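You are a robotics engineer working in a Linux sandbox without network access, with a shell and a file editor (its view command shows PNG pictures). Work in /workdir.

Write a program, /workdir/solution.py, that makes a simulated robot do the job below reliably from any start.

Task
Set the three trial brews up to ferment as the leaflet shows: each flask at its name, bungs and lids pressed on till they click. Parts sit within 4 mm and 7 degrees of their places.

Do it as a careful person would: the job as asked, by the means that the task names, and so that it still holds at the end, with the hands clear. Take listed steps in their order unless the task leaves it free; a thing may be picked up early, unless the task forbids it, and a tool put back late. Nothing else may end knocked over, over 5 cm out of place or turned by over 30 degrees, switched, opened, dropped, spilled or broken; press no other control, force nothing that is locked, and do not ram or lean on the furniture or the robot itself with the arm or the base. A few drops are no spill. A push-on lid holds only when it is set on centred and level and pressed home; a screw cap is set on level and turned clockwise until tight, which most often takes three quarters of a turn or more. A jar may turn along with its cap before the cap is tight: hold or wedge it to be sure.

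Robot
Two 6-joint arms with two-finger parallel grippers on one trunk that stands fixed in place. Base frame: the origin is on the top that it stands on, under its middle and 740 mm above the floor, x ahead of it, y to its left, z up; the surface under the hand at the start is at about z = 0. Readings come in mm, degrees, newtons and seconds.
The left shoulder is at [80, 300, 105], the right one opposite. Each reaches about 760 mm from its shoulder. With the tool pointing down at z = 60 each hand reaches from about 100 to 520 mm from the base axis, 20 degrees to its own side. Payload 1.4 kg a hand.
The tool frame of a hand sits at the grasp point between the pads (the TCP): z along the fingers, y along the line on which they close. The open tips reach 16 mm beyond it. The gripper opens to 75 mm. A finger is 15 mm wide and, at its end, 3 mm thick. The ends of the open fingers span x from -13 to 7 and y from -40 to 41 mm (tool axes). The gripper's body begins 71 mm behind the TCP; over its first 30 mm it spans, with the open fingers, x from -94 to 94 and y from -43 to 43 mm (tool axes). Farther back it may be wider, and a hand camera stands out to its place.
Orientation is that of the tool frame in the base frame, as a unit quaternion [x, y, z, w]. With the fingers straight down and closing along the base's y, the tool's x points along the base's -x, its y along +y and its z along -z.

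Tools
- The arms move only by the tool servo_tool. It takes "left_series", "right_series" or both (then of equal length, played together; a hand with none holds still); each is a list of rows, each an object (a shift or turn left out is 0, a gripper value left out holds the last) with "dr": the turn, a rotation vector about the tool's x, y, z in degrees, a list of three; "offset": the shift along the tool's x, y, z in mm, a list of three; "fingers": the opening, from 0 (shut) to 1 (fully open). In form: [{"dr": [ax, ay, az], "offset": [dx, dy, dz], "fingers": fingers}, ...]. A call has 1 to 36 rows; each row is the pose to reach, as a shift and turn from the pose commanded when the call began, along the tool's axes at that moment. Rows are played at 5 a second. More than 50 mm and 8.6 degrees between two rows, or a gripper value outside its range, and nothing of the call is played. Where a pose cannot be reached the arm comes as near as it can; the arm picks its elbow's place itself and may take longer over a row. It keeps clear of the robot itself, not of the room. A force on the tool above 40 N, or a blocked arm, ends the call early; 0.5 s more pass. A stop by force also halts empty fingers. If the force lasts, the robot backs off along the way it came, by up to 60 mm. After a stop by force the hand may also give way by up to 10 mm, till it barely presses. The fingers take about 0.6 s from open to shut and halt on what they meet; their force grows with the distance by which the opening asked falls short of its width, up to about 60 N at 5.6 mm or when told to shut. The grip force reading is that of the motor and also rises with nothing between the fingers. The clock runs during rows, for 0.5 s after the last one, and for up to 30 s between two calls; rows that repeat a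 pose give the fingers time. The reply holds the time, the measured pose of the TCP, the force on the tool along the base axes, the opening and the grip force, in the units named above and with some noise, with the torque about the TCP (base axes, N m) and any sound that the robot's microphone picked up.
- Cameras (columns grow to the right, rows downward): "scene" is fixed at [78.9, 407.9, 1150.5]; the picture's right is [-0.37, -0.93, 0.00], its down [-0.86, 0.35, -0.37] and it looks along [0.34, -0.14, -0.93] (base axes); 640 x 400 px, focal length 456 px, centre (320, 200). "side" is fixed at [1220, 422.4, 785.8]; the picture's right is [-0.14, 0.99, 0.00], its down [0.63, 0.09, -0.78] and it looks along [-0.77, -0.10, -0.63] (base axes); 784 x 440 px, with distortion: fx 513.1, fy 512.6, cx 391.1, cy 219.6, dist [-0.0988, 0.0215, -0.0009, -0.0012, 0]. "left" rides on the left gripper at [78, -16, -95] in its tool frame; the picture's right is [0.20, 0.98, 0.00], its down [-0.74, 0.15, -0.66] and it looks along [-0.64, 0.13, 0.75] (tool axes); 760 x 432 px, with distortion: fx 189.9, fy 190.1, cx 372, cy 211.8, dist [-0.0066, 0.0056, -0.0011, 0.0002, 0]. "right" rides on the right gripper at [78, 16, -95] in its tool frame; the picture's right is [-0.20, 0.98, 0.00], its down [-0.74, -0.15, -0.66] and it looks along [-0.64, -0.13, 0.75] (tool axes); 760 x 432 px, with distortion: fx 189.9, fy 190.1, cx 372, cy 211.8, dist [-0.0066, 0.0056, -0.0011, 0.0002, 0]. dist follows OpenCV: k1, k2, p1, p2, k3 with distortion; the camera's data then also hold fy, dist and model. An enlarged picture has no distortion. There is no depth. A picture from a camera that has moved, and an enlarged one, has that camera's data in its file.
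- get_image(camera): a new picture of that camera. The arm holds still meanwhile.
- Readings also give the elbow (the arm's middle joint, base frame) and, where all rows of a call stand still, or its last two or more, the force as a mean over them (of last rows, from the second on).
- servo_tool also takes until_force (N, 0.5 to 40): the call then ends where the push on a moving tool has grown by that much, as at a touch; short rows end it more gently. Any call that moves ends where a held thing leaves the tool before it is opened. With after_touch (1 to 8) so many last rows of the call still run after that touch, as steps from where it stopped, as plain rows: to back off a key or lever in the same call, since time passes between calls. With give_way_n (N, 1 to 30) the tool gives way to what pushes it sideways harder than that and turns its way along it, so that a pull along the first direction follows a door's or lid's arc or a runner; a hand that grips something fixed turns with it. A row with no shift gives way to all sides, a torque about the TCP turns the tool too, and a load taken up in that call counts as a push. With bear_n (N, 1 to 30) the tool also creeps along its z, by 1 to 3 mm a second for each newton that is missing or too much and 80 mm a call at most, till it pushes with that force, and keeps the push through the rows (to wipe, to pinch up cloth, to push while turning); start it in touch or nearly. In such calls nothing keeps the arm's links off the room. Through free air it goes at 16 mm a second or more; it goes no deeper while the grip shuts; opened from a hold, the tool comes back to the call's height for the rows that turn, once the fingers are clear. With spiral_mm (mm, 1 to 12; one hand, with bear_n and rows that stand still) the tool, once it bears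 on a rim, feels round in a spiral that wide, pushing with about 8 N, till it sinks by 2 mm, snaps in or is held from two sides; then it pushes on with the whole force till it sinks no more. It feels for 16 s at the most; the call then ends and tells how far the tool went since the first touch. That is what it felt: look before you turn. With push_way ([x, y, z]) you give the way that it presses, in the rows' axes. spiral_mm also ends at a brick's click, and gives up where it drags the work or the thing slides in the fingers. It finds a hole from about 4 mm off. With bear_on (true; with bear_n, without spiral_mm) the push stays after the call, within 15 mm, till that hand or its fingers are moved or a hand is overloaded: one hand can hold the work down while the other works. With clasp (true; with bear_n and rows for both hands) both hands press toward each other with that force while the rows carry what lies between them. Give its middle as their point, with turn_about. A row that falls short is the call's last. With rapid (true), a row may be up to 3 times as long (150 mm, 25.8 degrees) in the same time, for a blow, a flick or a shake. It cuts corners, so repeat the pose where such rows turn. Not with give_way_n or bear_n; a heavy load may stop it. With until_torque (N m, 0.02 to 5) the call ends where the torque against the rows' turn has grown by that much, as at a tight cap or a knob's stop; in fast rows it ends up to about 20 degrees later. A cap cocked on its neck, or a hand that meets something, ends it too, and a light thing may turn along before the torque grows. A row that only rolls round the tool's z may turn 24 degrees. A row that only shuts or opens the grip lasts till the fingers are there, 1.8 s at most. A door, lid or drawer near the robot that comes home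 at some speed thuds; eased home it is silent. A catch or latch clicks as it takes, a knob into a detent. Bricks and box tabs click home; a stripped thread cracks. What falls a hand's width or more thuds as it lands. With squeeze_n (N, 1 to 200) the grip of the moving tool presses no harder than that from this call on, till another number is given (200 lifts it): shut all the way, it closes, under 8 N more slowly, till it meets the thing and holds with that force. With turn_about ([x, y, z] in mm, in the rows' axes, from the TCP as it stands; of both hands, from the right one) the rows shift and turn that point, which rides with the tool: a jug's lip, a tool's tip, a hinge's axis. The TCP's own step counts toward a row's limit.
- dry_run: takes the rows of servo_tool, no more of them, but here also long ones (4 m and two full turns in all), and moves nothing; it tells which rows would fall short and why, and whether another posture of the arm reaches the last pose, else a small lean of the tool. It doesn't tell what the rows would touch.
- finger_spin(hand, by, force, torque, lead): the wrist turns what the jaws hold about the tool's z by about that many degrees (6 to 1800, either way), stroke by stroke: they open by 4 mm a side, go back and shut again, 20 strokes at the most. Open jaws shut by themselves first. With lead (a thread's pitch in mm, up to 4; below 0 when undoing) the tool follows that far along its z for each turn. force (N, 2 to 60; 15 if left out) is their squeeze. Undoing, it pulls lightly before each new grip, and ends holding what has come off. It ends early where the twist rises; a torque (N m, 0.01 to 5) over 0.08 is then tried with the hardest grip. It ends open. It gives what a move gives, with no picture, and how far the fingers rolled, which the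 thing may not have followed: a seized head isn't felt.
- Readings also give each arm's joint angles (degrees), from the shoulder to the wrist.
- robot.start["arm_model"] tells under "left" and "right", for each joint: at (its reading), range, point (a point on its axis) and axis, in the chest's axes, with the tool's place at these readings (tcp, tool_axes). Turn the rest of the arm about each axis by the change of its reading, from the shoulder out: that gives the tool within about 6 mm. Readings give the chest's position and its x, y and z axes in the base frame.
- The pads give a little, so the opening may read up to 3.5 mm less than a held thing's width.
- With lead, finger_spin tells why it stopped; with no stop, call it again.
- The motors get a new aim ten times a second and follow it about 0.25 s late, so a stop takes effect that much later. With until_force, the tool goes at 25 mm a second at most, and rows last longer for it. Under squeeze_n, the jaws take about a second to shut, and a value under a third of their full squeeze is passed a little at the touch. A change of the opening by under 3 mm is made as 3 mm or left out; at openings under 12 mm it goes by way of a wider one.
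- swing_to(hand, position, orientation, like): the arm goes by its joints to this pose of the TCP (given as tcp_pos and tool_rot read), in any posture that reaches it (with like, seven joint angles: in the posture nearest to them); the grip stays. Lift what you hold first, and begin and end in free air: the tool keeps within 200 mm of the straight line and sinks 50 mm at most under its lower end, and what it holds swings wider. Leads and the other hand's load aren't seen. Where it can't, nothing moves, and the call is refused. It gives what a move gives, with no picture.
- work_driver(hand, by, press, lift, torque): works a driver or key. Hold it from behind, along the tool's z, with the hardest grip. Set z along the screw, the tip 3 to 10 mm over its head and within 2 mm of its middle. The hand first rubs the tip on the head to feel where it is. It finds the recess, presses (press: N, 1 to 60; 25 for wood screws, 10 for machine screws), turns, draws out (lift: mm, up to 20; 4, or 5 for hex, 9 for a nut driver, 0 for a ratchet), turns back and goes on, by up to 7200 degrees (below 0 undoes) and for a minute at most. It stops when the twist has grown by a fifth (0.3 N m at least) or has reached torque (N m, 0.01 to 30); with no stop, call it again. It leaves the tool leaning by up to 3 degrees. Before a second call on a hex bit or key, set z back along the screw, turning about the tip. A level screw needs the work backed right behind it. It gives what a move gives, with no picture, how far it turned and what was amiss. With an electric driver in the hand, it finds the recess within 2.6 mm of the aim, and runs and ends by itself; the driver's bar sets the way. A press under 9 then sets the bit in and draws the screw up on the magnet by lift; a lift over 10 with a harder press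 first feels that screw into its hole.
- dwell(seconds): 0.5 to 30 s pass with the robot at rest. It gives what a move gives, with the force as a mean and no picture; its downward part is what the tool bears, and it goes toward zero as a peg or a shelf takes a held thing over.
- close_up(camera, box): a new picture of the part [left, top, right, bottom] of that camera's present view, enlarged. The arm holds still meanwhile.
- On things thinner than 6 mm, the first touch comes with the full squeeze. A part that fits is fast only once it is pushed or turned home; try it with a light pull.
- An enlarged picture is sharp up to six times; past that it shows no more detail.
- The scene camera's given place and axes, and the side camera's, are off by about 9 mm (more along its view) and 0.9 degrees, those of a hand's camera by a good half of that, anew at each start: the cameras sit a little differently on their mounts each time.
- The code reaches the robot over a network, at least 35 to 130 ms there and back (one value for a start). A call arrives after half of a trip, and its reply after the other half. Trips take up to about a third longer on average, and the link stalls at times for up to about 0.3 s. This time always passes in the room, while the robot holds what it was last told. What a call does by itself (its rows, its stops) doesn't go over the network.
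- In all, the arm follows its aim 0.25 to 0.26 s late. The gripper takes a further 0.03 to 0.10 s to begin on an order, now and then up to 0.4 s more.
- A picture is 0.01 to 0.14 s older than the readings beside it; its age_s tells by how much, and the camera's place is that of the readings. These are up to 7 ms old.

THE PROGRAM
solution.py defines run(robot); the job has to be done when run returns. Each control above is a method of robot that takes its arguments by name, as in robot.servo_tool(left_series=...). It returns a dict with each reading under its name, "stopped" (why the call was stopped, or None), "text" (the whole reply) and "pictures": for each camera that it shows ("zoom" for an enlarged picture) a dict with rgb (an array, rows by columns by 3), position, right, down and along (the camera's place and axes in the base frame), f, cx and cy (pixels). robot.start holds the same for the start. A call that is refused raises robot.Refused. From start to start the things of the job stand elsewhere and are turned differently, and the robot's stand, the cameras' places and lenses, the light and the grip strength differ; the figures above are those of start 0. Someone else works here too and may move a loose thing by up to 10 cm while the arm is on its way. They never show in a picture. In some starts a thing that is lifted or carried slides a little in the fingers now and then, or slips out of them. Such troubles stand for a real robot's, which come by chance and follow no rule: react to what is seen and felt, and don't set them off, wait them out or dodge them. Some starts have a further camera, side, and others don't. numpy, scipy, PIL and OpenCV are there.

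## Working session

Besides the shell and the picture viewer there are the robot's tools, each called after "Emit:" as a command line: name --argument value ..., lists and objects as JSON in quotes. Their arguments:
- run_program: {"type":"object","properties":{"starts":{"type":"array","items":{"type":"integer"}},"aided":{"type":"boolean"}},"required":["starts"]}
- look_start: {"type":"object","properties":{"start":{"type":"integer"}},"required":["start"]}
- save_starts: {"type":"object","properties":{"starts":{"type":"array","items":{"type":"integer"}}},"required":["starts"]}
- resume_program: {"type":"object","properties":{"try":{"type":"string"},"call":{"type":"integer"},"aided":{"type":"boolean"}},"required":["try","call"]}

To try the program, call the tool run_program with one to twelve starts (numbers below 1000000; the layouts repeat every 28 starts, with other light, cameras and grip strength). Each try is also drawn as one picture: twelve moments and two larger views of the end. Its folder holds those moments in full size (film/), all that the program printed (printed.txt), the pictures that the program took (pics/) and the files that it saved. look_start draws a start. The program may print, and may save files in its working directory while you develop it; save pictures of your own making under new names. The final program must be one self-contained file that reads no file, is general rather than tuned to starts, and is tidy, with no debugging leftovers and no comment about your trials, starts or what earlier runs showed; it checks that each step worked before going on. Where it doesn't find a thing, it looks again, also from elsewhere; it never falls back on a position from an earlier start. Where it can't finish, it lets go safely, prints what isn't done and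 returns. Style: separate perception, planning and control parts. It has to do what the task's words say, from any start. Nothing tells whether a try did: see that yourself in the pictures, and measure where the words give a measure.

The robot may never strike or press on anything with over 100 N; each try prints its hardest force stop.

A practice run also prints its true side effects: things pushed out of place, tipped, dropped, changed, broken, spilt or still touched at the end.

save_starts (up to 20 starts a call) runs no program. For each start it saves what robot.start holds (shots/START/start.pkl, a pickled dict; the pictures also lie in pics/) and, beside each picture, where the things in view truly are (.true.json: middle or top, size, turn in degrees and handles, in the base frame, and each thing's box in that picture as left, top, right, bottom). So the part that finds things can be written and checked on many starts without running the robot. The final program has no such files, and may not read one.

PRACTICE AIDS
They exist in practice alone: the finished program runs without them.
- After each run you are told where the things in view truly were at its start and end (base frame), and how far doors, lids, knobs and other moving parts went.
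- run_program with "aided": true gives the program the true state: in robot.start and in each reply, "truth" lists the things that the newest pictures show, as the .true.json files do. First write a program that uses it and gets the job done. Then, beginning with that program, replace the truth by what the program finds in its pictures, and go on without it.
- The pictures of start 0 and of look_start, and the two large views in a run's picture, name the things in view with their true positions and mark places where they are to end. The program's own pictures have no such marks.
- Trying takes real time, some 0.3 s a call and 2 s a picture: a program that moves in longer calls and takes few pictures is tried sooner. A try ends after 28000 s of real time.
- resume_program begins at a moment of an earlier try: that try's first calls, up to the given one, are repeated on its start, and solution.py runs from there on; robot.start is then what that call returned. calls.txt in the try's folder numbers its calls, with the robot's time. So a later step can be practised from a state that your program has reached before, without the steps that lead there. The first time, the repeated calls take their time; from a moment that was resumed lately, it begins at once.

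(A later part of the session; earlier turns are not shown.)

Emit:
run_program --starts '[273,247,248,249,250,275,276,277,278,279,280,281]'

```text
start 273: the program ran to its end; ended at 976 s after 824 calls; force stops 0; side effects: none; picture: runs/097_start273/film.png
truly, at the start (base frame, mm): flask stand middle [408.0, 217.0, 12.0], turned -133.0 degrees; cider flask middle [444.0, 459.0, 78.0], turned -122.0 degrees; plum wine flask middle [719.0, 386.0, 78.0], turned -145.0 degrees; ginger beer flask middle [612.0, 507.0, 78.0], turned -125.0 degrees; catch jar middle [643.0, 275.0, 58.0], turned -151.0 degrees; airlock cup middle [419.0, -5.0, 52.0], turned -144.0 degrees; airlock float middle [153.0, 110.0, 15.0], turned -149.0 degrees; airlock cup middle [362.0, -46.0, 52.0], turned -144.0 degrees; airlock float middle [196.0, 156.0, 15.0], turned -133.0 degrees; blow-off tube middle [328.0, -128.0, 88.0], turned 126.0 degrees; bored bung middle [226.0, 30.0, 14.0], turned -151.0 degrees; bored bung middle [194.0, -39.0, 14.0], turned -150.0 degrees; bored bung middle [170.0, -117.0, 14.0], turned -115.0 degrees; airlock lid middle [86.0, 124.0, 6.0], turned -134.0 degrees; airlock lid middle [61.0, -120.0, 6.0], turned -151.0 degrees; airlock holder middle [358.0, -49.0, 35.0], turned -144.0 degrees
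truly, at the end (base frame, mm): flask stand middle [408.0, 217.0, 12.0], turned -133.0 degrees; cider flask middle [511.0, 322.0, 86.0], turned -131.0 degrees; plum wine flask middle [439.0, 244.0, 86.0], turned 180.0 degrees; ginger beer flask middle [369.0, 168.0, 86.0], turned -169.0 degrees; catch jar middle [306.0, 99.0, 66.0], turned 173.0 degrees; airlock cup middle [439.0, 244.0, 195.0], turned -43.0 degrees; airlock float middle [439.0, 244.0, 203.0], turned -54.0 degrees; airlock cup middle [511.0, 322.0, 195.0], turned -31.0 degrees; airlock float middle [511.0, 322.0, 203.0], turned -46.0 degrees; blow-off tube middle [339.0, 136.0, 142.0], turned -134.0 degrees; bored bung middle [511.0, 322.0, 161.0], turned -131.0 degrees; bored bung middle [439.0, 244.0, 161.0], turned -90.0 degrees; bored bung middle [369.0, 168.0, 161.0], turned -79.0 degrees; airlock lid middle [511.0, 322.0, 235.0], turned -73.0 degrees; airlock lid middle [439.0, 244.0, 235.0], turned -17.0 degrees

start 247: the program ran to its end; ended at 930 s after 765 calls; force stops 0; side effects: none; picture: runs/097_start247/film.png
truly, at the start (base frame, mm): flask stand middle [385.0, 221.0, 12.0], turned -126.0 degrees; cider flask middle [518.0, 526.0, 78.0], turned -133.0 degrees; plum wine flask middle [610.0, 370.0, 78.0], turned -146.0 degrees; ginger beer flask middle [653.0, 561.0, 78.0], turned -169.0 degrees; catch jar middle [705.0, 316.0, 58.0], turned -149.0 degrees; airlock cup middle [409.0, -33.0, 52.0], turned -131.0 degrees; airlock float middle [152.0, 170.0, 15.0], turned -101.0 degrees; airlock cup middle [363.0, -86.0, 52.0], turned -131.0 degrees; airlock float middle [179.0, 94.0, 15.0], turned -157.0 degrees; blow-off tube middle [350.0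, -174.0, 88.0], turned 139.0 degrees; bored bung middle [268.0, -67.0, 14.0], turned -118.0 degrees; bored bung middle [181.0, -42.0, 14.0], turned -147.0 degrees; bored bung middle [181.0, -143.0, 14.0], turned -111.0 degrees; airlock lid middle [99.0, 41.0, 6.0], turned -135.0 degrees; airlock lid middle [120.0, -189.0, 6.0], turned -105.0 degrees; airlock holder middle [360.0, -90.0, 35.0], turned -131.0 degrees
truly, at the end (base frame, mm): flask stand middle [385.0, 221.0, 12.0], turned -126.0 degrees; cider flask middle [473.0, 335.0, 86.0], turned -125.0 degrees; plum wine flask middle [412.0, 249.0, 86.0], turned -156.0 degrees; ginger beer flask middle [350.0, 167.0, 86.0], turned 156.0 degrees; catch jar middle [297.0, 92.0, 66.0], turned 93.0 degrees; airlock cup middle [412.0, 249.0, 195.0], turned -37.0 degrees; airlock float middle [474.0, 335.0, 203.0], turned 39.0 degrees; airlock cup middle [474.0, 335.0, 195.0], turned -83.0 degrees; airlock float middle [412.0, 249.0, 203.0], turned -134.0 degrees; blow-off tube middle [325.0, 132.0, 141.0], turned -126.0 degrees; bored bung middle [412.0, 249.0, 161.0], turned -66.0 degrees; bored bung middle [350.0, 167.0, 161.0], turned -114.0 degrees; bored bung middle [473.0, 335.0, 161.0], turned -35.0 degrees; airlock lid middle [412.0, 249.0, 235.0], turned -5.0 degrees; airlock lid middle [474.0, 335.0, 235.0], turned 44.0 degrees

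start 248: the program ran to its end; ended at 952 s after 764 calls; force stops 0; side effects: none; picture: runs/097_start248/film.png
truly, at the start (base frame, mm): flask stand middle [391.0, 263.0, 12.0], turned -146.0 degrees; cider flask middle [553.0, 492.0, 78.0], turned -136.0 degrees; plum wine flask middle [720.0, 439.0, 78.0], turned -110.0 degrees; ginger beer flask middle [688.0, 553.0, 78.0], turned -131.0 degrees; catch jar middle [601.0, 181.0, 58.0], turned -114.0 degrees; airlock cup middle [338.0, -51.0, 52.0], turned -110.0 degrees; airlock float middle [164.0, 109.0, 15.0], turned -135.0 degrees; airlock cup middle [314.0, -116.0, 52.0], turned -110.0 degrees; airlock float middle [93.0, 75.0, 15.0], turned -143.0 degrees; blow-off tube middle [331.0, -205.0, 88.0], turned 157.0 degrees; bored bung middle [188.0, 55.0, 14.0], turned -121.0 degrees; bored bung middle [111.0, 136.0, 14.0], turned -96.0 degrees; bored bung middle [67.0, -98.0, 14.0], turned -159.0 degrees; airlock lid middle [176.0, -41.0, 6.0], turned -148.0 degrees; airlock lid middle [7.0, 103.0, 6.0], turned -140.0 degrees; airlock holder middle [312.0, -121.0, 35.0], turned -110.0 degrees
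truly, at the end (base frame, mm): flask stand middle [391.0, 263.0, 12.0], turned -146.0 degrees; cider flask middle [514.0, 338.0, 86.0], turned -155.0 degrees; plum wine flask middle [429.0, 282.0, 86.0], turned -139.0 degrees; ginger beer flask middle [338.0, 223.0, 86.0], turned -157.0 degrees; catch jar middle [264.0, 172.0, 66.0], turned -134.0 degrees; airlock cup middle [429.0, 282.0, 195.0], turned -31.0 degrees; airlock float middle [515.0, 338.0, 203.0], turned -113.0 degrees; airlock cup middle [514.0, 338.0, 195.0], turned -40.0 degrees; airlock float middle [430.0, 283.0, 203.0], turned -27.0 degrees; blow-off tube middle [303.0, 199.0, 140.0], turned -147.0 degrees; bored bung middle [338.0, 223.0, 161.0], turned -67.0 degrees; bored bung middle [514.0, 338.0, 161.0], turned -65.0 degrees; bored bung middle [429.0, 282.0, 161.0], turned -49.0 degrees; airlock lid middle [429.0, 282.0, 235.0], turned -81.0 degrees; airlock lid middle [514.0, 338.0, 235.0], turned -62.0 degrees; airlock holder middle [310.0, -117.0, 35.0], turned -112.0 degrees

start 249: the program ran to its end; ended at 1049 s after 849 calls; force stops 0; side effects: none; picture: runs/097_start249/film.png
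truly, at the start (base frame, mm): flask stand middle [423.0, 226.0, 12.0], turned -137.0 degrees; cider flask middle [422.0, 422.0, 78.0], turned -130.0 degrees; plum wine flask middle [704.0, 391.0, 78.0], turned -116.0 degrees; ginger beer flask middle [601.0, 556.0, 78.0], turned -157.0 degrees; catch jar middle [649.0, 278.0, 58.0], turned -124.0 degrees; airlock cup middle [370.0, -31.0, 52.0], turned -125.0 degrees; airlock float middle [234.0, 171.0, 15.0], turned -135.0 degrees; airlock cup middle [330.0, -88.0, 52.0], turned -125.0 degrees; airlock float middle [176.0, 100.0, 15.0], turned -162.0 degrees; blow-off tube middle [326.0, -176.0, 88.0], turned 145.0 degrees; bored bung middle [274.0, 21.0, 14.0], turned -128.0 degrees; bored bung middle [212.0, -29.0, 14.0], turned -139.0 degrees; bored bung middle [88.0, 50.0, 14.0], turned -162.0 degrees; airlock lid middle [32.0, 88.0, 6.0], turned -141.0 degrees; airlock lid middle [148.0, -109.0, 6.0], turned -132.0 degrees; airlock holder middle [328.0, -92.0, 35.0], turned -125.0 degrees
truly, at the end (base frame, mm): flask stand middle [423.0, 226.0, 12.0], turned -137.0 degrees; cider flask middle [530.0, 321.0, 86.0], turned -149.0 degrees; plum wine flask middle [456.0, 250.0, 86.0], turned -159.0 degrees; ginger beer flask middle [378.0, 178.0, 86.0], turned 178.0 degrees; catch jar middle [313.0, 114.0, 66.0], turned -155.0 degrees; airlock cup middle [456.0, 250.0, 195.0], turned -29.0 degrees; airlock float middle [532.0, 322.0, 203.0], turned -64.0 degrees; airlock cup middle [530.0, 321.0, 195.0], turned -41.0 degrees; airlock float middle [456.0, 251.0, 203.0], turned -82.0 degrees; blow-off tube middle [347.0, 148.0, 141.0], turned -137.0 degrees; bored bung middle [456.0, 250.0, 161.0], turned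 -159.0 degrees; bored bung middle [378.0, 178.0, 161.0], turned -92.0 degrees; bored bung middle [530.0, 321.0, 161.0], turned 31.0 degrees; airlock lid middle [530.0, 321.0, 235.0], turned -71.0 degrees; airlock lid middle [456.0, 250.0, 235.0], turned -64.0 degrees

start 250: the program ran to its end; ended at 1090 s after 915 calls; force stops 0; side effects: none; picture: runs/097_start250/film.png
truly, at the start (base frame, mm): flask stand middle [447.0, 273.0, 12.0], turned -132.0 degrees; cider flask middle [584.0, 537.0, 78.0], turned -152.0 degrees; plum wine flask middle [755.0, 383.0, 78.0], turned -142.0 degrees; ginger beer flask middle [731.0, 552.0, 78.0], turned -155.0 degrees; catch jar middle [599.0, 244.0, 58.0], turned -109.0 degrees; airlock cup middle [280.0, 1.0, 52.0], turned -125.0 degrees; airlock float middle [188.0, 142.0, 15.0], turned -116.0 degrees; airlock cup middle [239.0, -56.0, 52.0], turned -125.0 degrees; airlock float middle [102.0, 154.0, 15.0], turned -124.0 degrees; blow-off tube middle [234.0, -145.0, 88.0], turned 145.0 degrees; bored bung middle [234.0, 74.0, 14.0], turned -124.0 degrees; bored bung middle [186.0, 31.0, 14.0], turned -103.0 degrees; bored bung middle [98.0, -40.0, 14.0], turned -134.0 degrees; airlock lid middle [122.0, 216.0, 6.0], turned -124.0 degrees; airlock lid middle [-42.0, 99.0, 6.0], turned -112.0 degrees; airlock holder middle [236.0, -60.0, 35.0], turned -125.0 degrees
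truly, at the end (base frame, mm): flask stand middle [447.0, 273.0, 12.0], turned -132.0 degrees; cider flask middle [546.0, 378.0, 86.0], turned -166.0 degrees; plum wine flask middle [476.0, 299.0, 86.0], turned -154.0 degrees; ginger beer flask middle [409.0, 223.0, 86.0], turned 171.0 degrees; catch jar middle [346.0, 153.0, 66.0], turned -128.0 degrees; airlock cup middle [476.0, 298.0, 195.0], turned -29.0 degrees; airlock float middle [476.0, 298.0, 203.0], turned -24.0 degrees; airlock cup middle [546.0, 378.0, 195.0], turned -37.0 degrees; airlock float middle [547.0, 379.0, 203.0], turned -6.0 degrees; blow-off tube middle [379.0, 190.0, 142.0], turned -132.0 degrees; bored bung middle [476.0, 299.0, 161.0], turned -64.0 degrees; bored bung middle [409.0, 223.0, 161.0], turned -9.0 degrees; bored bung middle [546.0, 378.0, 161.0], turned 14.0 degrees; airlock lid middle [546.0, 378.0, 235.0], turned -57.0 degrees; airlock lid middle [476.0, 298.0, 235.0], turned -6.0 degrees; airlock holder middle [236.0, -58.0, 35.0], turned -126.0 degrees

start 275: the program ran to its end; ended at 1026 s after 838 calls; force stops 0; side effects: none; picture: runs/097_start275/film.png
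truly, at the start (base frame, mm): flask stand middle [385.0, 221.0, 12.0], turned -126.0 degrees; cider flask middle [518.0, 526.0, 78.0], turned -133.0 degrees; plum wine flask middle [610.0, 370.0, 78.0], turned -146.0 degrees; ginger beer flask middle [653.0, 561.0, 78.0], turned -169.0 degrees; catch jar middle [705.0, 316.0, 58.0], turned -149.0 degrees; airlock cup middle [409.0, -33.0, 52.0], turned -131.0 degrees; airlock float middle [152.0, 170.0, 15.0], turned -101.0 degrees; airlock cup middle [363.0, -86.0, 52.0], turned -131.0 degrees; airlock float middle [179.0, 94.0, 15.0], turned -157.0 degrees; blow-off tube middle [350.0, -174.0, 88.0], turned 139.0 degrees; bored bung middle [268.0, -67.0, 14.0], turned -118.0 degrees; bored bung middle [181.0, -42.0, 14.0], turned -147.0 degrees; bored bung middle [181.0, -143.0, 14.0], turned -111.0 degrees; airlock lid middle [99.0, 41.0, 6.0], turned -135.0 degrees; airlock lid middle [120.0, -189.0, 6.0], turned -105.0 degrees; airlock holder middle [360.0, -90.0, 35.0], turned -131.0 degrees
truly, at the end (base frame, mm): flask stand middle [385.0, 221.0, 12.0], turned -126.0 degrees; cider flask middle [473.0, 335.0, 86.0], turned -150.0 degrees; plum wine flask middle [412.0, 250.0, 86.0], turned -172.0 degrees; ginger beer flask middle [351.0, 166.0, 86.0], turned 110.0 degrees; catch jar middle [297.0, 92.0, 66.0], turned 100.0 degrees; airlock cup middle [412.0, 250.0, 195.0], turned -41.0 degrees; airlock float middle [473.0, 336.0, 203.0], turned -92.0 degrees; airlock cup middle [473.0, 334.0, 195.0], turned -27.0 degrees; airlock float middle [413.0, 250.0, 203.0], turned -128.0 degrees; blow-off tube middle [325.0, 132.0, 141.0], turned -126.0 degrees; bored bung middle [351.0, 166.0, 161.0],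 turned -70.0 degrees; bored bung middle [412.0, 250.0, 161.0], turned -82.0 degrees; bored bung middle [473.0, 335.0, 161.0], turned -60.0 degrees; airlock lid middle [412.0, 250.0, 235.0], turned -8.0 degrees; airlock lid middle [473.0, 334.0, 235.0], turned 35.0 degrees; airlock holder middle [360.0, -87.0, 35.0], turned -132.0 degrees

start 276: the program ran to its end; ended at 964 s after 783 calls; force stops 0; side effects: none; picture: runs/097_start276/film.png
truly, at the start (base frame, mm): flask stand middle [391.0, 263.0, 12.0], turned -146.0 degrees; cider flask middle [553.0, 492.0, 78.0], turned -136.0 degrees; plum wine flask middle [720.0, 439.0, 78.0], turned -110.0 degrees; ginger beer flask middle [688.0, 553.0, 78.0], turned -131.0 degrees; catch jar middle [601.0, 181.0, 58.0], turned -114.0 degrees; airlock cup middle [338.0, -51.0, 52.0], turned -110.0 degrees; airlock float middle [164.0, 109.0, 15.0], turned -135.0 degrees; airlock cup middle [314.0, -116.0, 52.0], turned -110.0 degrees; airlock float middle [93.0, 75.0, 15.0], turned -143.0 degrees; blow-off tube middle [331.0, -204.0, 88.0], turned 158.0 degrees; bored bung middle [188.0, 55.0, 14.0], turned -121.0 degrees; bored bung middle [111.0, 136.0, 14.0], turned -96.0 degrees; bored bung middle [67.0, -98.0, 14.0], turned -159.0 degrees; airlock lid middle [176.0, -41.0, 6.0], turned -148.0 degrees; airlock lid middle [7.0, 103.0, 6.0], turned -140.0 degrees; airlock holder middle [312.0, -121.0, 35.0], turned -110.0 degrees
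truly, at the end (base frame, mm): flask stand middle [391.0, 263.0, 12.0], turned -146.0 degrees; cider flask middle [513.0, 338.0, 86.0], turned -142.0 degrees; plum wine flask middle [426.0, 281.0, 86.0], turned -144.0 degrees; ginger beer flask middle [338.0, 223.0, 86.0], turned -156.0 degrees; catch jar middle [264.0, 172.0, 66.0], turned -130.0 degrees; airlock cup middle [426.0, 281.0, 195.0], turned -42.0 degrees; airlock float middle [514.0, 338.0, 203.0], turned -2.0 degrees; airlock cup middle [513.0, 338.0, 195.0], turned -44.0 degrees; airlock float middle [427.0, 281.0, 203.0], turned -30.0 degrees; blow-off tube middle [303.0, 200.0, 140.0], turned -146.0 degrees; bored bung middle [338.0, 223.0, 161.0], turned -66.0 degrees; bored bung middle [513.0, 338.0, 161.0], turned -52.0 degrees; bored bung middle [426.0, 281.0, 161.0], turned -54.0 degrees; airlock lid middle [426.0, 281.0, 235.0], turned -83.0 degrees; airlock lid middle [513.0, 338.0, 235.0], turned -58.0 degrees; airlock holder middle [311.0, -117.0, 35.0], turned -111.0 degrees

start 277: the program ran to its end; ended at 1090 s after 893 calls; force stops 0; side effects: none; picture: runs/097_start277/film.png
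truly, at the start (base frame, mm): flask stand middle [423.0, 226.0, 12.0], turned -137.0 degrees; cider flask middle [422.0, 422.0, 78.0], turned -130.0 degrees; plum wine flask middle [704.0, 391.0, 78.0], turned -116.0 degrees; ginger beer flask middle [601.0, 556.0, 78.0], turned -157.0 degrees; catch jar middle [649.0, 278.0, 58.0], turned -124.0 degrees; airlock cup middle [370.0, -31.0, 52.0], turned -125.0 degrees; airlock float middle [234.0, 171.0, 15.0], turned -135.0 degrees; airlock cup middle [330.0, -88.0, 52.0], turned -125.0 degrees; airlock float middle [176.0, 100.0, 15.0], turned -162.0 degrees; blow-off tube middle [326.0, -176.0, 88.0], turned 145.0 degrees; bored bung middle [274.0, 21.0, 14.0], turned -128.0 degrees; bored bung middle [212.0, -29.0, 14.0], turned -139.0 degrees; bored bung middle [88.0, 50.0, 14.0], turned -162.0 degrees; airlock lid middle [32.0, 88.0, 6.0], turned -141.0 degrees; airlock lid middle [148.0, -109.0, 6.0], turned -132.0 degrees; airlock holder middle [328.0, -92.0, 35.0], turned -125.0 degrees
truly, at the end (base frame, mm): flask stand middle [423.0, 226.0, 12.0], turned -137.0 degrees; cider flask middle [530.0, 321.0, 86.0], turned -147.0 degrees; plum wine flask middle [455.0, 250.0, 86.0], turned -171.0 degrees; ginger beer flask middle [380.0, 179.0, 86.0], turned 165.0 degrees; catch jar middle [313.0, 115.0, 66.0], turned -158.0 degrees; airlock cup middle [455.0, 250.0, 195.0], turned -27.0 degrees; airlock float middle [531.0, 321.0, 203.0], turned -64.0 degrees; airlock cup middle [530.0, 321.0, 195.0], turned -43.0 degrees; airlock float middle [455.0, 249.0, 203.0], turned -78.0 degrees; blow-off tube middle [348.0, 149.0, 142.0], turned -137.0 degrees; bored bung middle [455.0, 250.0, 161.0], turned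 -171.0 degrees; bored bung middle [380.0, 179.0, 161.0], turned -105.0 degrees; bored bung middle [530.0, 321.0, 161.0], turned 33.0 degrees; airlock lid middle [530.0, 321.0, 235.0], turned -70.0 degrees; airlock lid middle [455.0, 250.0, 235.0], turned -63.0 degrees

start 278: the program ran to its end; ended at 967 s after 866 calls; force stops 0; side effects: none; picture: runs/097_start278/film.png
truly, at the start (base frame, mm): flask stand middle [447.0, 273.0, 12.0], turned -132.0 degrees; cider flask middle [584.0, 537.0, 78.0], turned -152.0 degrees; plum wine flask middle [755.0, 383.0, 78.0], turned -142.0 degrees; ginger beer flask middle [731.0, 552.0, 78.0], turned -155.0 degrees; catch jar middle [599.0, 244.0, 58.0], turned -109.0 degrees; airlock cup middle [280.0, 1.0, 52.0], turned -125.0 degrees; airlock float middle [188.0, 142.0, 15.0], turned -116.0 degrees; airlock cup middle [239.0, -56.0, 52.0], turned -125.0 degrees; airlock float middle [102.0, 154.0, 15.0], turned -124.0 degrees; blow-off tube middle [234.0, -145.0, 88.0], turned 145.0 degrees; bored bung middle [234.0, 74.0, 14.0], turned -124.0 degrees; bored bung middle [186.0, 31.0, 14.0], turned -103.0 degrees; bored bung middle [98.0, -40.0, 14.0], turned -134.0 degrees; airlock lid middle [122.0, 216.0, 6.0], turned -124.0 degrees; airlock lid middle [-42.0, 99.0, 6.0], turned -112.0 degrees; airlock holder middle [236.0, -60.0, 35.0], turned -125.0 degrees
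truly, at the end (base frame, mm): flask stand middle [447.0, 273.0, 12.0], turned -132.0 degrees; cider flask middle [546.0, 377.0, 86.0], turned -175.0 degrees; plum wine flask middle [476.0, 299.0, 86.0], turned -156.0 degrees; ginger beer flask middle [408.0, 223.0, 86.0], turned 171.0 degrees; catch jar middle [347.0, 152.0, 66.0], turned -127.0 degrees; airlock cup middle [477.0, 299.0, 195.0], turned -39.0 degrees; airlock float middle [478.0, 299.0, 203.0], turned -25.0 degrees; airlock cup middle [547.0, 377.0, 195.0], turned -32.0 degrees; airlock float middle [547.0, 377.0, 203.0], turned -2.0 degrees; blow-off tube middle [379.0, 190.0, 142.0], turned -131.0 degrees; bored bung middle [476.0, 299.0, 161.0], turned -66.0 degrees; bored bung middle [408.0, 223.0, 161.0], turned -9.0 degrees; bored bung middle [546.0, 377.0, 161.0], turned 5.0 degrees; airlock lid middle [547.0, 377.0, 235.0], turned -104.0 degrees; airlock lid middle [477.0, 299.0, 235.0], turned -13.0 degrees; airlock holder middle [236.0, -59.0, 35.0], turned -125.0 degrees

start 279: the program ran to its end; ended at 1236 s after 1038 calls; force stops 0; side effects: none; picture: runs/097_start279/film.png
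truly, at the start (base frame, mm): flask stand middle [436.0, 89.0, 12.0], turned -175.0 degrees; cider flask middle [712.0, 81.0, 78.0], turned -152.0 degrees; plum wine flask middle [805.0, -77.0, 78.0], turned 171.0 degrees; ginger beer flask middle [800.0, 194.0, 78.0], turned -152.0 degrees; catch jar middle [573.0, -113.0, 58.0], turned -173.0 degrees; airlock cup middle [299.0, -122.0, 52.0], turned 166.0 degrees; airlock float middle [326.0, 210.0, 15.0], turned -175.0 degrees; airlock cup middle [231.0, -106.0, 52.0], turned 166.0 degrees; airlock float middle [221.0, 216.0, 15.0], turned -146.0 degrees; blow-off tube middle [147.0, -133.0, 88.0], turned 76.0 degrees; bored bung middle [165.0, 20.0, 14.0], turned 170.0 degrees; bored bung middle [101.0, 37.0, 14.0], turned 177.0 degrees; bored bung middle [45.0, -77.0, 14.0], turned -173.0 degrees; airlock lid middle [187.0, 85.0, 6.0], turned -173.0 degrees; airlock lid middle [-12.0, 200.0, 6.0], turned -150.0 degrees; leaflet middle [551.0, -296.0, 133.0], turned 175.0 degrees
truly, at the end (base frame, mm): flask stand middle [436.0, 89.0, 12.0], turned -175.0 degrees; cider flask middle [580.0, 97.0, 86.0], turned -135.0 degrees; plum wine flask middle [475.0, 88.0, 86.0], turned -118.0 degrees; ginger beer flask middle [372.0, 78.0, 86.0], turned 178.0 degrees; catch jar middle [281.0, 71.0, 66.0], turned 179.0 degrees; airlock cup middle [475.0, 88.0, 195.0], turned -111.0 degrees; airlock float middle [474.0, 87.0, 203.0], turned -174.0 degrees; airlock cup middle [580.0, 96.0, 195.0], turned -89.0 degrees; airlock float middle [580.0, 96.0, 203.0], turned -175.0 degrees; blow-off tube middle [329.0, 75.0, 141.0], turned -176.0 degrees; bored bung middle [372.0, 78.0, 161.0], turned 178.0 degrees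; bored bung middle [475.0, 88.0, 161.0], turned -118.0 degrees; bored bung middle [580.0, 97.0, 161.0], turned -135.0 degrees; airlock lid middle [475.0, 88.0, 235.0], turned -178.0 degrees; airlock lid middle [580.0, 96.0, 235.0], turned 125.0 degrees; leaflet middle [560.0, -298.0, 133.0], turned 175.0 degrees

start 280: the program ran to its end; ended at 930 s after 795 calls; force stops 0; side effects: none; picture: runs/097_start280/film.png
truly, at the start (base frame, mm): flask stand middle [441.0, 209.0, 12.0], turned -139.0 degrees; cider flask middle [576.0, 471.0, 78.0], turned -145.0 degrees; plum wine flask middle [725.0, 341.0, 78.0], turned -140.0 degrees; ginger beer flask middle [659.0, 579.0, 78.0], turned -106.0 degrees; catch jar middle [628.0, 212.0, 58.0], turned -134.0 degrees; airlock cup middle [347.0, -98.0, 52.0], turned -99.0 degrees; airlock float middle [253.0, 36.0, 15.0], turned -136.0 degrees; airlock cup middle [335.0, -167.0, 52.0], turned -99.0 degrees; airlock float middle [94.0, 69.0, 15.0], turned -147.0 degrees; blow-off tube middle [370.0, -247.0, 88.0], turned 173.0 degrees; bored bung middle [391.0, -5.0, 14.0], turned -153.0 degrees; bored bung middle [277.0, -21.0, 14.0], turned -101.0 degrees; bored bung middle [168.0, -124.0, 14.0], turned -133.0 degrees; airlock lid middle [141.0, -39.0, 6.0], turned -133.0 degrees; airlock lid middle [128.0, -183.0, 6.0], turned -140.0 degrees; airlock holder middle [335.0, -172.0, 35.0], turned -99.0 degrees
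truly, at the end (base frame, mm): flask stand middle [441.0, 209.0, 12.0], turned -139.0 degrees; cider flask middle [554.0, 299.0, 86.0], turned -161.0 degrees; plum wine flask middle [474.0, 232.0, 86.0], turned -158.0 degrees; ginger beer flask middle [396.0, 164.0, 86.0], turned -115.0 degrees; catch jar middle [326.0, 103.0, 66.0], turned -157.0 degrees; airlock cup middle [475.0, 232.0, 195.0], turned -41.0 degrees; airlock float middle [474.0, 232.0, 203.0], turned -110.0 degrees; airlock cup middle [554.0, 299.0, 195.0], turned -40.0 degrees; airlock float middle [555.0, 299.0, 203.0], turned -17.0 degrees; blow-off tube middle [362.0, 136.0, 142.0], turned -140.0 degrees; bored bung middle [554.0, 299.0, 161.0], turned -161.0 degrees; bored bung middle [474.0, 232.0, 161.0], turned -68.0 degrees; bored bung middle [396.0, 164.0, 161.0], turned -115.0 degrees; airlock lid middle [475.0, 232.0, 235.0], turned -57.0 degrees; airlock lid middle [554.0, 299.0, 235.0], turned 2.0 degrees; airlock holder middle [332.0, -166.0, 35.0], turned -101.0 degrees

start 281: the program ran to its end; ended at 1016 s after 799 calls; force stops 0; side effects: none; picture: runs/097_start281/film.png
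truly, at the start (base frame, mm): flask stand middle [235.0, 326.0, 12.0], turned -88.0 degrees; cider flask middle [120.0, 626.0, 78.0], turned -104.0 degrees; plum wine flask middle [316.0, 729.0, 78.0], turned -102.0 degrees; ginger beer flask middle [162.0, 760.0, 78.0], turned -121.0 degrees; catch jar middle [264.0, 616.0, 58.0], turned -59.0 degrees; airlock cup middle [451.0, 165.0, 52.0], turned -95.0 degrees; airlock float middle [83.0, 119.0, 15.0], turned -122.0 degrees; airlock cup middle [444.0, 95.0, 52.0], turned -95.0 degrees; airlock float middle [193.0, 58.0, 15.0], turned -62.0 degrees; blow-off tube middle [484.0, 16.0, 88.0], turned 175.0 degrees; bored bung middle [338.0, 67.0, 14.0], turned -100.0 degrees; bored bung middle [259.0, 32.0, 14.0], turned -93.0 degrees; bored bung middle [131.0, 48.0, 14.0], turned -55.0 degrees; airlock lid middle [117.0, -46.0, 6.0], turned -103.0 degrees; airlock lid middle [127.0, -108.0, 6.0], turned -90.0 degrees; leaflet middle [573.0, 441.0, 133.0], turned -102.0 degrees
truly, at the end (base frame, mm): flask stand middle [235.0, 326.0, 12.0], turned -88.0 degrees; cider flask middle [235.0, 470.0, 86.0], turned -153.0 degrees; plum wine flask middle [238.0, 365.0, 86.0], turned -117.0 degrees; ginger beer flask middle [242.0, 261.0, 86.0], turned 144.0 degrees; catch jar middle [248.0, 170.0, 66.0], turned -142.0 degrees; airlock cup middle [238.0, 365.0, 195.0], turned -12.0 degrees; airlock float middle [235.0, 471.0, 203.0], turned 51.0 degrees; airlock cup middle [235.0, 470.0, 195.0], turned -1.0 degrees; airlock float middle [240.0, 366.0, 203.0], turned -50.0 degrees; blow-off tube middle [245.0, 205.0, 150.0], turned -89.0 degrees; bored bung middle [238.0, 365.0, 161.0], turned -27.0 degrees;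 bored bung middle [242.0, 261.0, 161.0], turned -36.0 degrees; bored bung middle [235.0, 470.0, 161.0], turned 27.0 degrees; airlock lid middle [235.0, 470.0, 235.0], turned 58.0 degrees; airlock lid middle [238.0, 365.0, 235.0], turned 22.0 degrees; pressing plate middle [219.0, -787.0, 20.0], turned -90.0 degrees
Stopped, because there is no place to set the tube down. Not in place: tube (ginger).
```

```bash
cd /workdir; tail -150 runs/097_start281/calls.txt | awk '{printf "%s | ", $0} END{print ""}' | cut -c1-6000; ls runs/097_start281 runs/097_start281/film; cat src/j_handle.py
```

```text
650 823.0 s close_up | 651 825.7 s servo_tool | 652 825.8 s close_up | 653 828.2 s servo_tool | 654 828.4 s close_up | 655 828.6 s get_image | 656 834.2 s servo_tool | 657 834.3 s get_image | 658 834.8 s close_up | 659 836.9 s servo_tool | 660 837.0 s get_image | 661 837.4 s close_up | 662 837.7 s close_up | 663 837.9 s close_up | 664 840.3 s servo_tool | 665 840.4 s close_up | 666 842.8 s servo_tool | 667 842.9 s close_up | 668 845.3 s servo_tool | 669 845.5 s close_up | 670 847.4 s servo_tool | 671 847.5 s close_up | 672 849.6 s servo_tool | 673 849.7 s close_up | 674 851.3 s servo_tool | 675 851.4 s close_up | 676 853.0 s servo_tool | 677 853.2 s close_up | 678 854.8 s servo_tool | 679 854.9 s close_up | 680 858.3 s servo_tool | 681 858.4 s close_up | 682 860.4 s servo_tool | 683 862.0 s servo_tool | 684 864.9 s servo_tool | 685 865.0 s close_up | 686 865.7 s get_image | 687 872.0 s servo_tool | 688 872.1 s get_image | 689 874.4 s servo_tool | 690 874.5 s get_image | 691 874.9 s close_up | 692 877.4 s servo_tool | 693 879.6 s servo_tool | 694 879.7 s close_up | 695 882.1 s servo_tool | 696 882.2 s close_up | 697 885.0 s servo_tool | 698 885.2 s close_up | 699 887.7 s servo_tool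 | 700 887.8 s close_up | 701 888.1 s get_image | 702 895.6 s servo_tool | 703 895.7 s get_image | 704 896.2 s close_up | 705 898.4 s servo_tool | 706 898.5 s get_image | 707 899.0 s close_up | 708 899.3 s close_up | 709 901.8 s servo_tool | 710 901.9 s close_up | 711 904.4 s servo_tool | 712 904.5 s close_up | 713 906.9 s servo_tool | 714 907.1 s close_up | 715 909.1 s servo_tool | 716 909.2 s close_up | 717 911.5 s servo_tool | 718 911.6 s close_up | 719 913.8 s servo_tool | 720 914.0 s close_up | 721 916.4 s servo_tool | 722 916.5 s close_up | 723 919.0 s servo_tool | 724 919.1 s close_up | 725 921.5 s servo_tool | 726 921.6 s close_up | 727 923.7 s servo_tool | 728 923.8 s close_up | 729 925.8 s servo_tool | 730 926.0 s close_up | 731 928.2 s servo_tool | 732 928.3 s close_up | 733 930.7 s servo_tool | 734 930.8 s close_up | 735 933.0 s servo_tool | 736 933.2 s close_up | 737 935.4 s servo_tool | 738 935.5 s close_up | 739 937.2 s servo_tool | 740 937.3 s close_up | 741 939.0 s servo_tool | 742 939.1 s close_up | 743 940.8 s servo_tool | 744 940.9 s close_up | 745 944.3 s servo_tool | 746 944.4 s close_up | 747 946.5 s servo_tool | 748 948.1 s servo_tool | 749 950.9 s servo_tool | 750 951.0 s close_up | 751 953.9 s servo_tool | 752 955.5 s servo_tool | 753 955.6 s get_image | 754 960.8 s servo_tool | 755 960.9 s get_image | 756 963.2 s servo_tool | 757 963.3 s get_image | 758 963.6 s close_up | 759 966.2 s servo_tool | 760 968.4 s servo_tool | 761 968.6 s close_up | 762 971.0 s servo_tool | 763 971.1 s close_up | 764 973.4 s servo_tool | 765 973.5 s close_up | 766 976.2 s servo_tool | 767 976.3 s close_up | 768 978.5 s servo_tool | 769 978.6 s close_up | 770 978.8 s close_up | 771 980.9 s servo_tool | 772 981.0 s close_up | 773 981.2 s close_up | 774 983.4 s servo_tool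 | 775 983.5 s close_up | 776 983.7 s close_up | 777 986.2 s servo_tool | 778 986.3 s close_up | 779 986.5 s close_up | 780 988.8 s servo_tool | 781 988.9 s close_up | 782 989.1 s get_image | 783 993.7 s servo_tool | 784 993.8 s get_image | 785 994.3 s close_up | 786 996.6 s servo_tool | 787 996.7 s get_image | 788 997.2 s close_up | 789 997.5 s close_up | 790 997.8 s close_up | 791 998.1 s close_up | 792 999.0 s close_up | 793 999.2 s close_up | 794 1001.5 s servo_tool | 795 1002.9 s servo_tool | 796 1004.5 s servo_tool | 797 1007.3 s servo_tool | 798 1011.9 s servo_tool | 799 1016.4 s servo_tool | 
runs/097_start281:
calls.txt
film
film.png
pics
printed.txt
solution.py

runs/097_start281/film:
00_0s.png
01_50s.png
02_85s.png
03_169s.png
04_245s.png
05_369s.png
06_453s.png
07_594s.png
08_680s.png
09_829s.png
10_935s.png
11_1016s.png
# ======================================================================================
# CONTROL: taking, placing and pressing, guided by the cameras
# ======================================================================================

class Lost(Failure):
    """A thing isn't where it was thought to be."""

    def __init__(self, thing):
        super().__init__(f"the {thing.kind} isn't where it was")
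        self.thing = thing


class Handler:
    """Handles things with one arm."""

    # Pushes, as shares of the force that clicks, with twists in degrees: to get a thing in, and home.
    EASING = [(0.3, 0), (0.4, 4), (0.45, -4)]
    PRESSING = [(0.4, 0), (0.7, 0), (0.95, 0), (1, 5), (1.05, -5), (1.1, 6), (1.1, -6),
                (0.4, 0), (0.9, 0), (1.1, 6), (1.15, -6), (1.18, 7)]
    SETTLING = [(2, 0), (5, 2), (8, -2), (11, 0)]          # the same in N, for what only has to slide down
    AIMS = (0, 1.5, -1.5, 0, 3, -3)
    # How much farther than its opening the hand's camera sees a thing that is truly centred.
    SEEN_FARTHER = {"bung": -1.0, "lid": 1.2, "tube": 1.6}

    def __init__(self, arm, finder, planner):
        self.arm, self.finder, self.planner = arm, finder, planner
        self.eyes, self.world, self.hand = finder.eyes, arm.world, arm.hand
        self.camera = self.eyes.cameras[arm.side]
        self.refuge = None          # while the hand is among things: a pose in free air straight behind it
        self.origin = None          # the seat that the held thing came from
        self.clicks = 0             # how many had been heard when it was taken

    @property
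    def load(self):
        return self.world.carried(self.hand)

    @property
    def clicked(self):
        """Whether there has been a click since the last thing was taken."""
        return self.arm.link.clicks > self.clicks

    # ---------------------------------------------------------------- looking

    def look_about(self, camera):
        """Calibrates by the things in view, and sees to it that none of them has been moved."""
        picture = self.eyes.take(camera)
        seen = self.eyes.look_round(camera, picture)
        for thing in self.finder.strayed(camera, picture):
            if thing not in seen and not self.eyes.look(camera, [thing]):
                was = thing.pose
                if self.finder.find_again(thing, self.eyes.overhead) and np.abs(thing.pose - was)[:2, 3].max() > 8:
                    raise Failure(f"the {thing.kind} has been moved")

    def watch(self, *bodies):
        """Measures bodies with the hand's camera, or else with another."""
        unseen = self._unseen(bodies)
        if unseen:
            raise Lost(unseen[0])

    def _watch_at(self, seat, thing):
        """Measures a thing and its seat. A second base of the seat may be hidden."""
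        for body in self._unseen([*seat.bases, thing]):
            if body in (seat.base, thing):
                raise Lost(body)

    def _unseen(self, bodies):
        for camera in (self.camera, *self.eyes.fixed):
            seen = self.eyes.look(camera, bodies)
            bodies = [body for body in bodies if body not in seen]
        return bodies

    # ---------------------------------------------------------------- through the air

    def withdraw(self):
        """Goes back to free air."""
        refuge, self.refuge = self.refuge, None
        if refuge is not None:
            self.arm.bias = np.zeros(6)
            try:
                self.arm.glide(refuge)
            except Failure:
                self.arm.back_off((refuge - self.hand.pose)[:3, 3], 0.15)
        self.arm.synchronise()

    def _router(self):
        load = None if self.load is None else apply(self.load.local, self.load.shape.skin)
        sway = 0 if self.load is not None and self.load.kind in VESSELS else 25 * DEG
        return Router(Clearance(self.world, self.hand, self.hand.opening, load=load), self.eyes.rng, sway)

    def travel(self, goal, short=0):
        """Goes through free air to a goal, or stops short of it by so many steps."""
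        self.withdraw()
        router = self._router()
        corners = router.way(self.hand.pose, goal)
        stances = np.concatenate([router.line(a, b, 8)[1:] for a, b in itertools.pairwise(corners)])
        if len(stances) > 1.5 * short:
            self.arm.follow(router.poses(stances[:len(stances) - short]), 0.7 if router.sway else 0.45)

    def approach(self, goal):
        """Goes to where a function says, asking it again after a look from near by."""
        self.look_about(self.eyes.overhead)
        self.travel(goal(), short=10)
        self.look_about(self.camera)
        if self.load is not None:
            self.watch(self.load)
        self.travel(goal())
        self.look_about(self.camera)

    def park(self, bearing):
        """Draws the hand in, high up, as near to a bearing (counted outwards) as there is room."""
        self.withdraw()
        router = self._router()
        spots, lean = [(220, 310), (320, 330), (400, 330), (400, 260), (130, 340)], (42 * DEG, 0)
        if self.load is not None:
            spots, lean = [(460, 230), (460, 290), (460, 350), *spots[3::-1]], tool_angles(self.hand.pose)[1:]
        stances = np.array([(self.hand.kinematics.sign * (bearing + change * DEG), *spot, 0, *lean)
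                            for change in sorted(range(-120, 121, 10), key=abs) for spot in spots])
        poses = router.poses(stances)
        gaps, room = router.clearance.judge(poses)
        free = poses[(gaps > 30) & (room > 4 * DEG)]
        distances = np.linalg.norm((free - self.hand.pose)[:, :3, 3], axis=1)
        for index in dict.fromkeys([0, distances.argmin()] if len(free) else []):
            with contextlib.suppress(Failure):
                return self.travel(free[index]) if distances[index] > 25 else None
        raise Failure("there is no room to park the arm")

    # ---------------------------------------------------------------- taking

    def take(self, thing, grip, seat):
        """Grips a thing, and lifts it unless it is on the seat that it is to go to."""
        hold = HOLDS[thing.kind]
        self.withdraw()
        self.arm.open(hold.opening)
        self.approach(lambda: shifted(grip.at(thing.pose), grip.away))
        self.watch(thing)
        self.refuge = self.hand.pose
        self.arm.glide(shifted(grip.at(thing.pose), 0.35 * grip.away))
        for allowed in (2, 2, 2.5, 3, 4):
            goal = grip.at(thing.pose)
            self.arm.come_in(goal, shifted(goal, 0.25 * grip.away))
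            self.watch(thing)
            if np.linalg.norm((grip.at(thing.pose) - self.hand.pose)[:3, 3]) < allowed:
                self._grasp(thing, hold)
                return None if self._is_on(seat) else self._lift(grip)
        raise Failure(f"the hand doesn't get to the {thing.kind}")

    def _grasp(self, thing, hold):
        self.origin, self.clicks = present_seat(thing), self.arm.link.clicks
        self.arm.shut(hold.squeeze)
        self.world.attach(thing, self.hand)
        self.world.loosen(thing, spread((1.5, 1.5, 0.7), (1, 1, 3)))
        if not self.has_hold() or self._unseen([thing]):
            self.world.attach(thing, self.origin.base)
            self.arm.open(hold.opening)
            raise Lost(thing)
        self.arm.push = hold.weight * UP
        self.refuge = shifted(self.hand.pose, (self.origin.hover + 15) * UP)

    def _is_on(self, seat):
        return self.clicked or seat.holds(self.load)

    def _lift(self, grip):
        """Draws the held thing out of its seat in steps, keeping it centred, till it is seen to be clear."""
        thing, seat, start, self.arm.bias = self.load, self.origin, self.hand.pose, np.zeros(6)
        for height in [*np.arange(16, seat.mouth, 16), seat.hover, seat.hover + 10, seat.hover + 25]:
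            self.arm.glide(grip.over(seat, height))
            self.eyes.look(self.camera, seat.bases)
            self.watch(thing)
            if seat.height(thing) > seat.hover - 8:
                self.refuge = None
                return
            if thing.kind == "tube" and seat.height(thing) < min(height - 10, seat.mouth):
                # The arm sags, as the holder comes up with the tube. Both are set back, for a new grip.
                self.arm.glide(start)
                self.eyes.look(self.camera, [*seat.bases, thing])
                self._let_go(seat, grip)
                break
        raise Failure(f"the {thing.kind} doesn't come out")

    def has_hold(self):
        width = HOLDS[self.load.kind].width
        return 0.7 * width - 3 < self.hand.opening < width + 4

    # ---------------------------------------------------------------- placing

    def put(self, seat):
        """Sets the held thing on a seat and lets go."""
        thing = self.load
        grips = self.planner.leaving(self.hand, thing, seat)
        try:
            if grips.score.max() < 0:
                raise Failure(f"the {thing.kind} can't be set down as it is held")
            aimed = seat if self._is_on(seat) else self._enter(seat, grips.best(thing))
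            way = self._fasten(aimed, grips.sweep(thing)) if seat.press else 0
            if thing.kind == "bung" and self.clicked:
                self._wring(seat, grips, way)
        except Failure:
            if not self.clicked:
                raise
        self._let_go(seat, grips.nearest(thing, self.hand.pose))

    def confirm(self, thing, seat):
        """Draws the hand back, and makes sure that a thing sits on its seat, unless it has dropped out of sight."""
        self.withdraw()
        if not seat.drop:
            self._watch_at(seat, thing)
            for camera in self.eyes.fixed:
                if not seat.holds(thing):
                    self.eyes.look(camera, [*seat.bases, thing])
            if not seat.holds(thing) or (seat.press and not self.clicked):
                raise Failure(f"the {thing.kind} doesn't sit as it should")
            self.world.settle(thing, seat)

    def _enter(self, seat, grip):
        """Gets the thing into its opening, trying nearer and farther, which a camera tells worst. Gives the aim."""
        thing, ahead = self.load, turn(2, grip.heading)[:, 0]
        self.approach(lambda: grip.over(seat, seat.hover + 4))
        for camera in self.eyes.fixed:
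            self.eyes.look(camera, [*seat.bases, thing])
        for shift in self.AIMS:
            aimed = seat.aimed((shift + self.SEEN_FARTHER.get(thing.kind, 0)) * ahead)
            self._watch_at(seat, thing)
            self._align(aimed, grip, seat.mouth, 14.0)
            self.refuge = grip.over(seat, seat.hover + 4)
            if self._lower(aimed, grip):
                return aimed
            self._relieve()
            self.withdraw()
        raise Failure(f"the {thing.kind} catches on the way in")

    def _align(self, seat, grip, mouth, margin):
        """Brings those of the thing's tips that aren't in yet to rest just above their openings."""
        thing = self.load
        for allowed in (0.7, 0.7, 0.8, 0.9, 1.1, 1.3, 1.6, 2.0):
            height = mouth + margin
            self.arm.come_in(grip.over(seat, height), grip.over(seat, height + 10))
            self._watch_at(seat, thing)
            margin = min(6 + abs(seat.height(thing) - height), 14)
            misses = (seat.offsets(thing) - seat.course(height))[seat.mouths <= mouth, :2]
            if margin < 8.5 and np.linalg.norm(misses, axis=1).max() < allowed + seat.leeway:
                return
        raise Failure(f"the {thing.kind} doesn't come to rest over its place")

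    def _descend(self, seat, grip, bottom):
        """Goes down in steps; tells whether the thing kept up, and upright."""
        thing = self.load
        top = seat.height(thing)
        for height in np.linspace(top, bottom, int(abs(top - bottom) / 12) + 2)[1:]:
            self.arm.glide(grip.over(seat, height), 0.08)
            self.eyes.look(self.camera, [*seat.bases, thing])
            if seat.height(thing) > max(height + 5, seat.mouths.min() - 3) or tilt_of(thing.pose) > 9 * DEG:
                return False
        return True

    def _centre(self, seat, grip):
        """Lowers a thing that is to be dropped anew, till it hangs right over its place."""
        for allowed in (1.3, 1.5, 2.0):
            if np.linalg.norm(seat.offsets(self.load)[0, :2]) < allowed:
                return
            self.arm.glide(grip.over(seat, seat.hover))
            self._align(seat, grip, seat.mouth, 8.0)
            self._descend(seat, grip, seat.rest)

    def _lower(self, seat, grip):
        """Tells whether the thing went in."""
        thing = self.load
        for mouth in seat.mouths[seat.mouths < seat.mouth]:
            if not self._descend(seat, grip, mouth + 16):
                return False
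            self._align(seat, grip, mouth, 7.0)
        if not self._descend(seat, grip, seat.rest):
            return False
        if seat.drop:
            self._centre(seat, grip)
        if seat.press:
            return any(self._push(seat, grip, share * seat.press, twist) or seat.height(thing) < 0.6 * seat.mouth
                       for share, twist in self.EASING)
        for force, twist in self.SETTLING * (not seat.rest):
            self._push(seat, grip, force, twist)
            if seat.height(thing) < (1.5 if seat.base else 4):
                break
        return abs(seat.height(thing) - seat.rest) < 5

    def _push(self, seat, grip, force, twist):
        """Presses on the thing, keeping it centred and level. Tells whether it has clicked."""
        thing, self.arm.bias = self.load, np.zeros(6)
        with contextlib.suppress(Stopped):
            self.arm.press(force, grip.over(seat, max(seat.height(thing), 0), twist * DEG))
        self.eyes.look(self.camera, [*seat.bases, thing])
        return self.clicked

    def _fasten(self, seat, grips):
        """Presses till it clicks. A thing may not take hold as it is turned, so each of the grips is tried.

        Gives the way that it was turned last: 1, -1, or 0 if not at all.
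        """
        thing, tried, way = self.load, [], 0
        for grip in grips:
            if tried and not self.clicked:
                way = int(np.sign(wrap(grip.heading - tried[-1])))
                self._swivel(seat, grip, 2.5)
            for share, twist in self.PRESSING * (grip.heading not in tried):
                if self.clicked or self._push(seat, grip, share * seat.press, twist):
                    return way
                if seat.height(thing) < 1.5 and share >= seat.sure:
                    break
            tried.append(grip.heading)
        return way

    def _swivel(self, seat, grip, lift):
        """Turns to another grip without pressing."""
        self._relieve()
        self.arm.glide(grip.over(seat, seat.height(self.load) + lift), 0.25)
        self.refuge = grip.over(seat, seat.hover + 4)
        self.eyes.look(self.camera, [*seat.bases, self.load])

    def _wring(self, seat, grips, way):
        """A bung may click with one side only. Turned on under a load that keeps its flask still, it comes home."""
        pair = grips.span(self.load, self.hand.pose)
        for count, sense in enumerate((way or 1) * np.array([1, -1, -1, 1])):
            if (count or not way) and np.linalg.norm(seat.offsets(self.load)[0, :2]) < 1.1:
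                return
            start, end = pair[::sense]
            self._swivel(seat, start, 0)
            for twist in np.linspace(0, np.degrees(wrap(end.heading - start.heading)), 4):
                self._push(seat, start, 0.9 * seat.press, twist)

    def _relieve(self):
        if self.arm.push[2] < 0:
            self.arm.bear(0, rows=4)

    def _let_go(self, seat, grip):
        thing = self.load
        if not seat.drop:
            with contextlib.suppress(Stopped):
                self.arm.bear(0, rows=5)
        self.arm.open(HOLDS[thing.kind].opening)
        self.world.attach(thing, seat.base)
        place = seat.local if seat.drop else shifted(thing.local, -seat.height(thing) * UP)
        self.world.reset(thing, place, seat.base, spread(2, 2))
        self.refuge = shifted(self.hand.pose, grip.away)

    def put_aside(self):
        """Sets a held thing back into what it came from, or else on the bench."""
        thing = self.load
        if thing is None:
            return None
        seats = [*self.planner.bench_seats(thing, [self.hand])[:20], self.origin]
        for seat in sorted(seats, key=lambda seat: seat.base is None):
            if self.planner.leaving(self.hand, thing, seat).score.max() >= 0:
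                self.put(seat)
                return self.confirm(thing, seat)
        raise Failure(f"there is no place to set the {thing.kind} down")

    def set_down(self):
        """As a last resort, lowers a held thing onto whatever is below it, and lets go."""
        thing = self.load
        if thing is None:
            return
        clearance = self._router().clearance
        depths = np.arange(0, self.hand.pose[2, 3], 2)
        gaps, _ = clearance.judge(shifted(self.hand.pose, -depths[:, None] * UP))
        with contextlib.suppress(Failure):
            self.arm.glide(shifted(self.hand.pose, -depths[np.argmax(gaps <= 0)] * UP))
            self.arm.bear(0)
        self.arm.open(HOLDS[thing.kind].opening)
        self.world.attach(thing, None)
        self.refuge = self.hand.pose @ frame(-50 * UP)

    def notice_drop(self):
        """If the fingers have lost what they held, it is taken to be on the bench below; gives it."""
        thing = self.load
        if thing is None or self.has_hold():
            return None
        self.world.reset(thing, upright(thing.pose[:3, 3] * (1, 1, 0)), None, Finder.ON_BENCH)
        self.arm.push = np.zeros(3)
        return thing
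```

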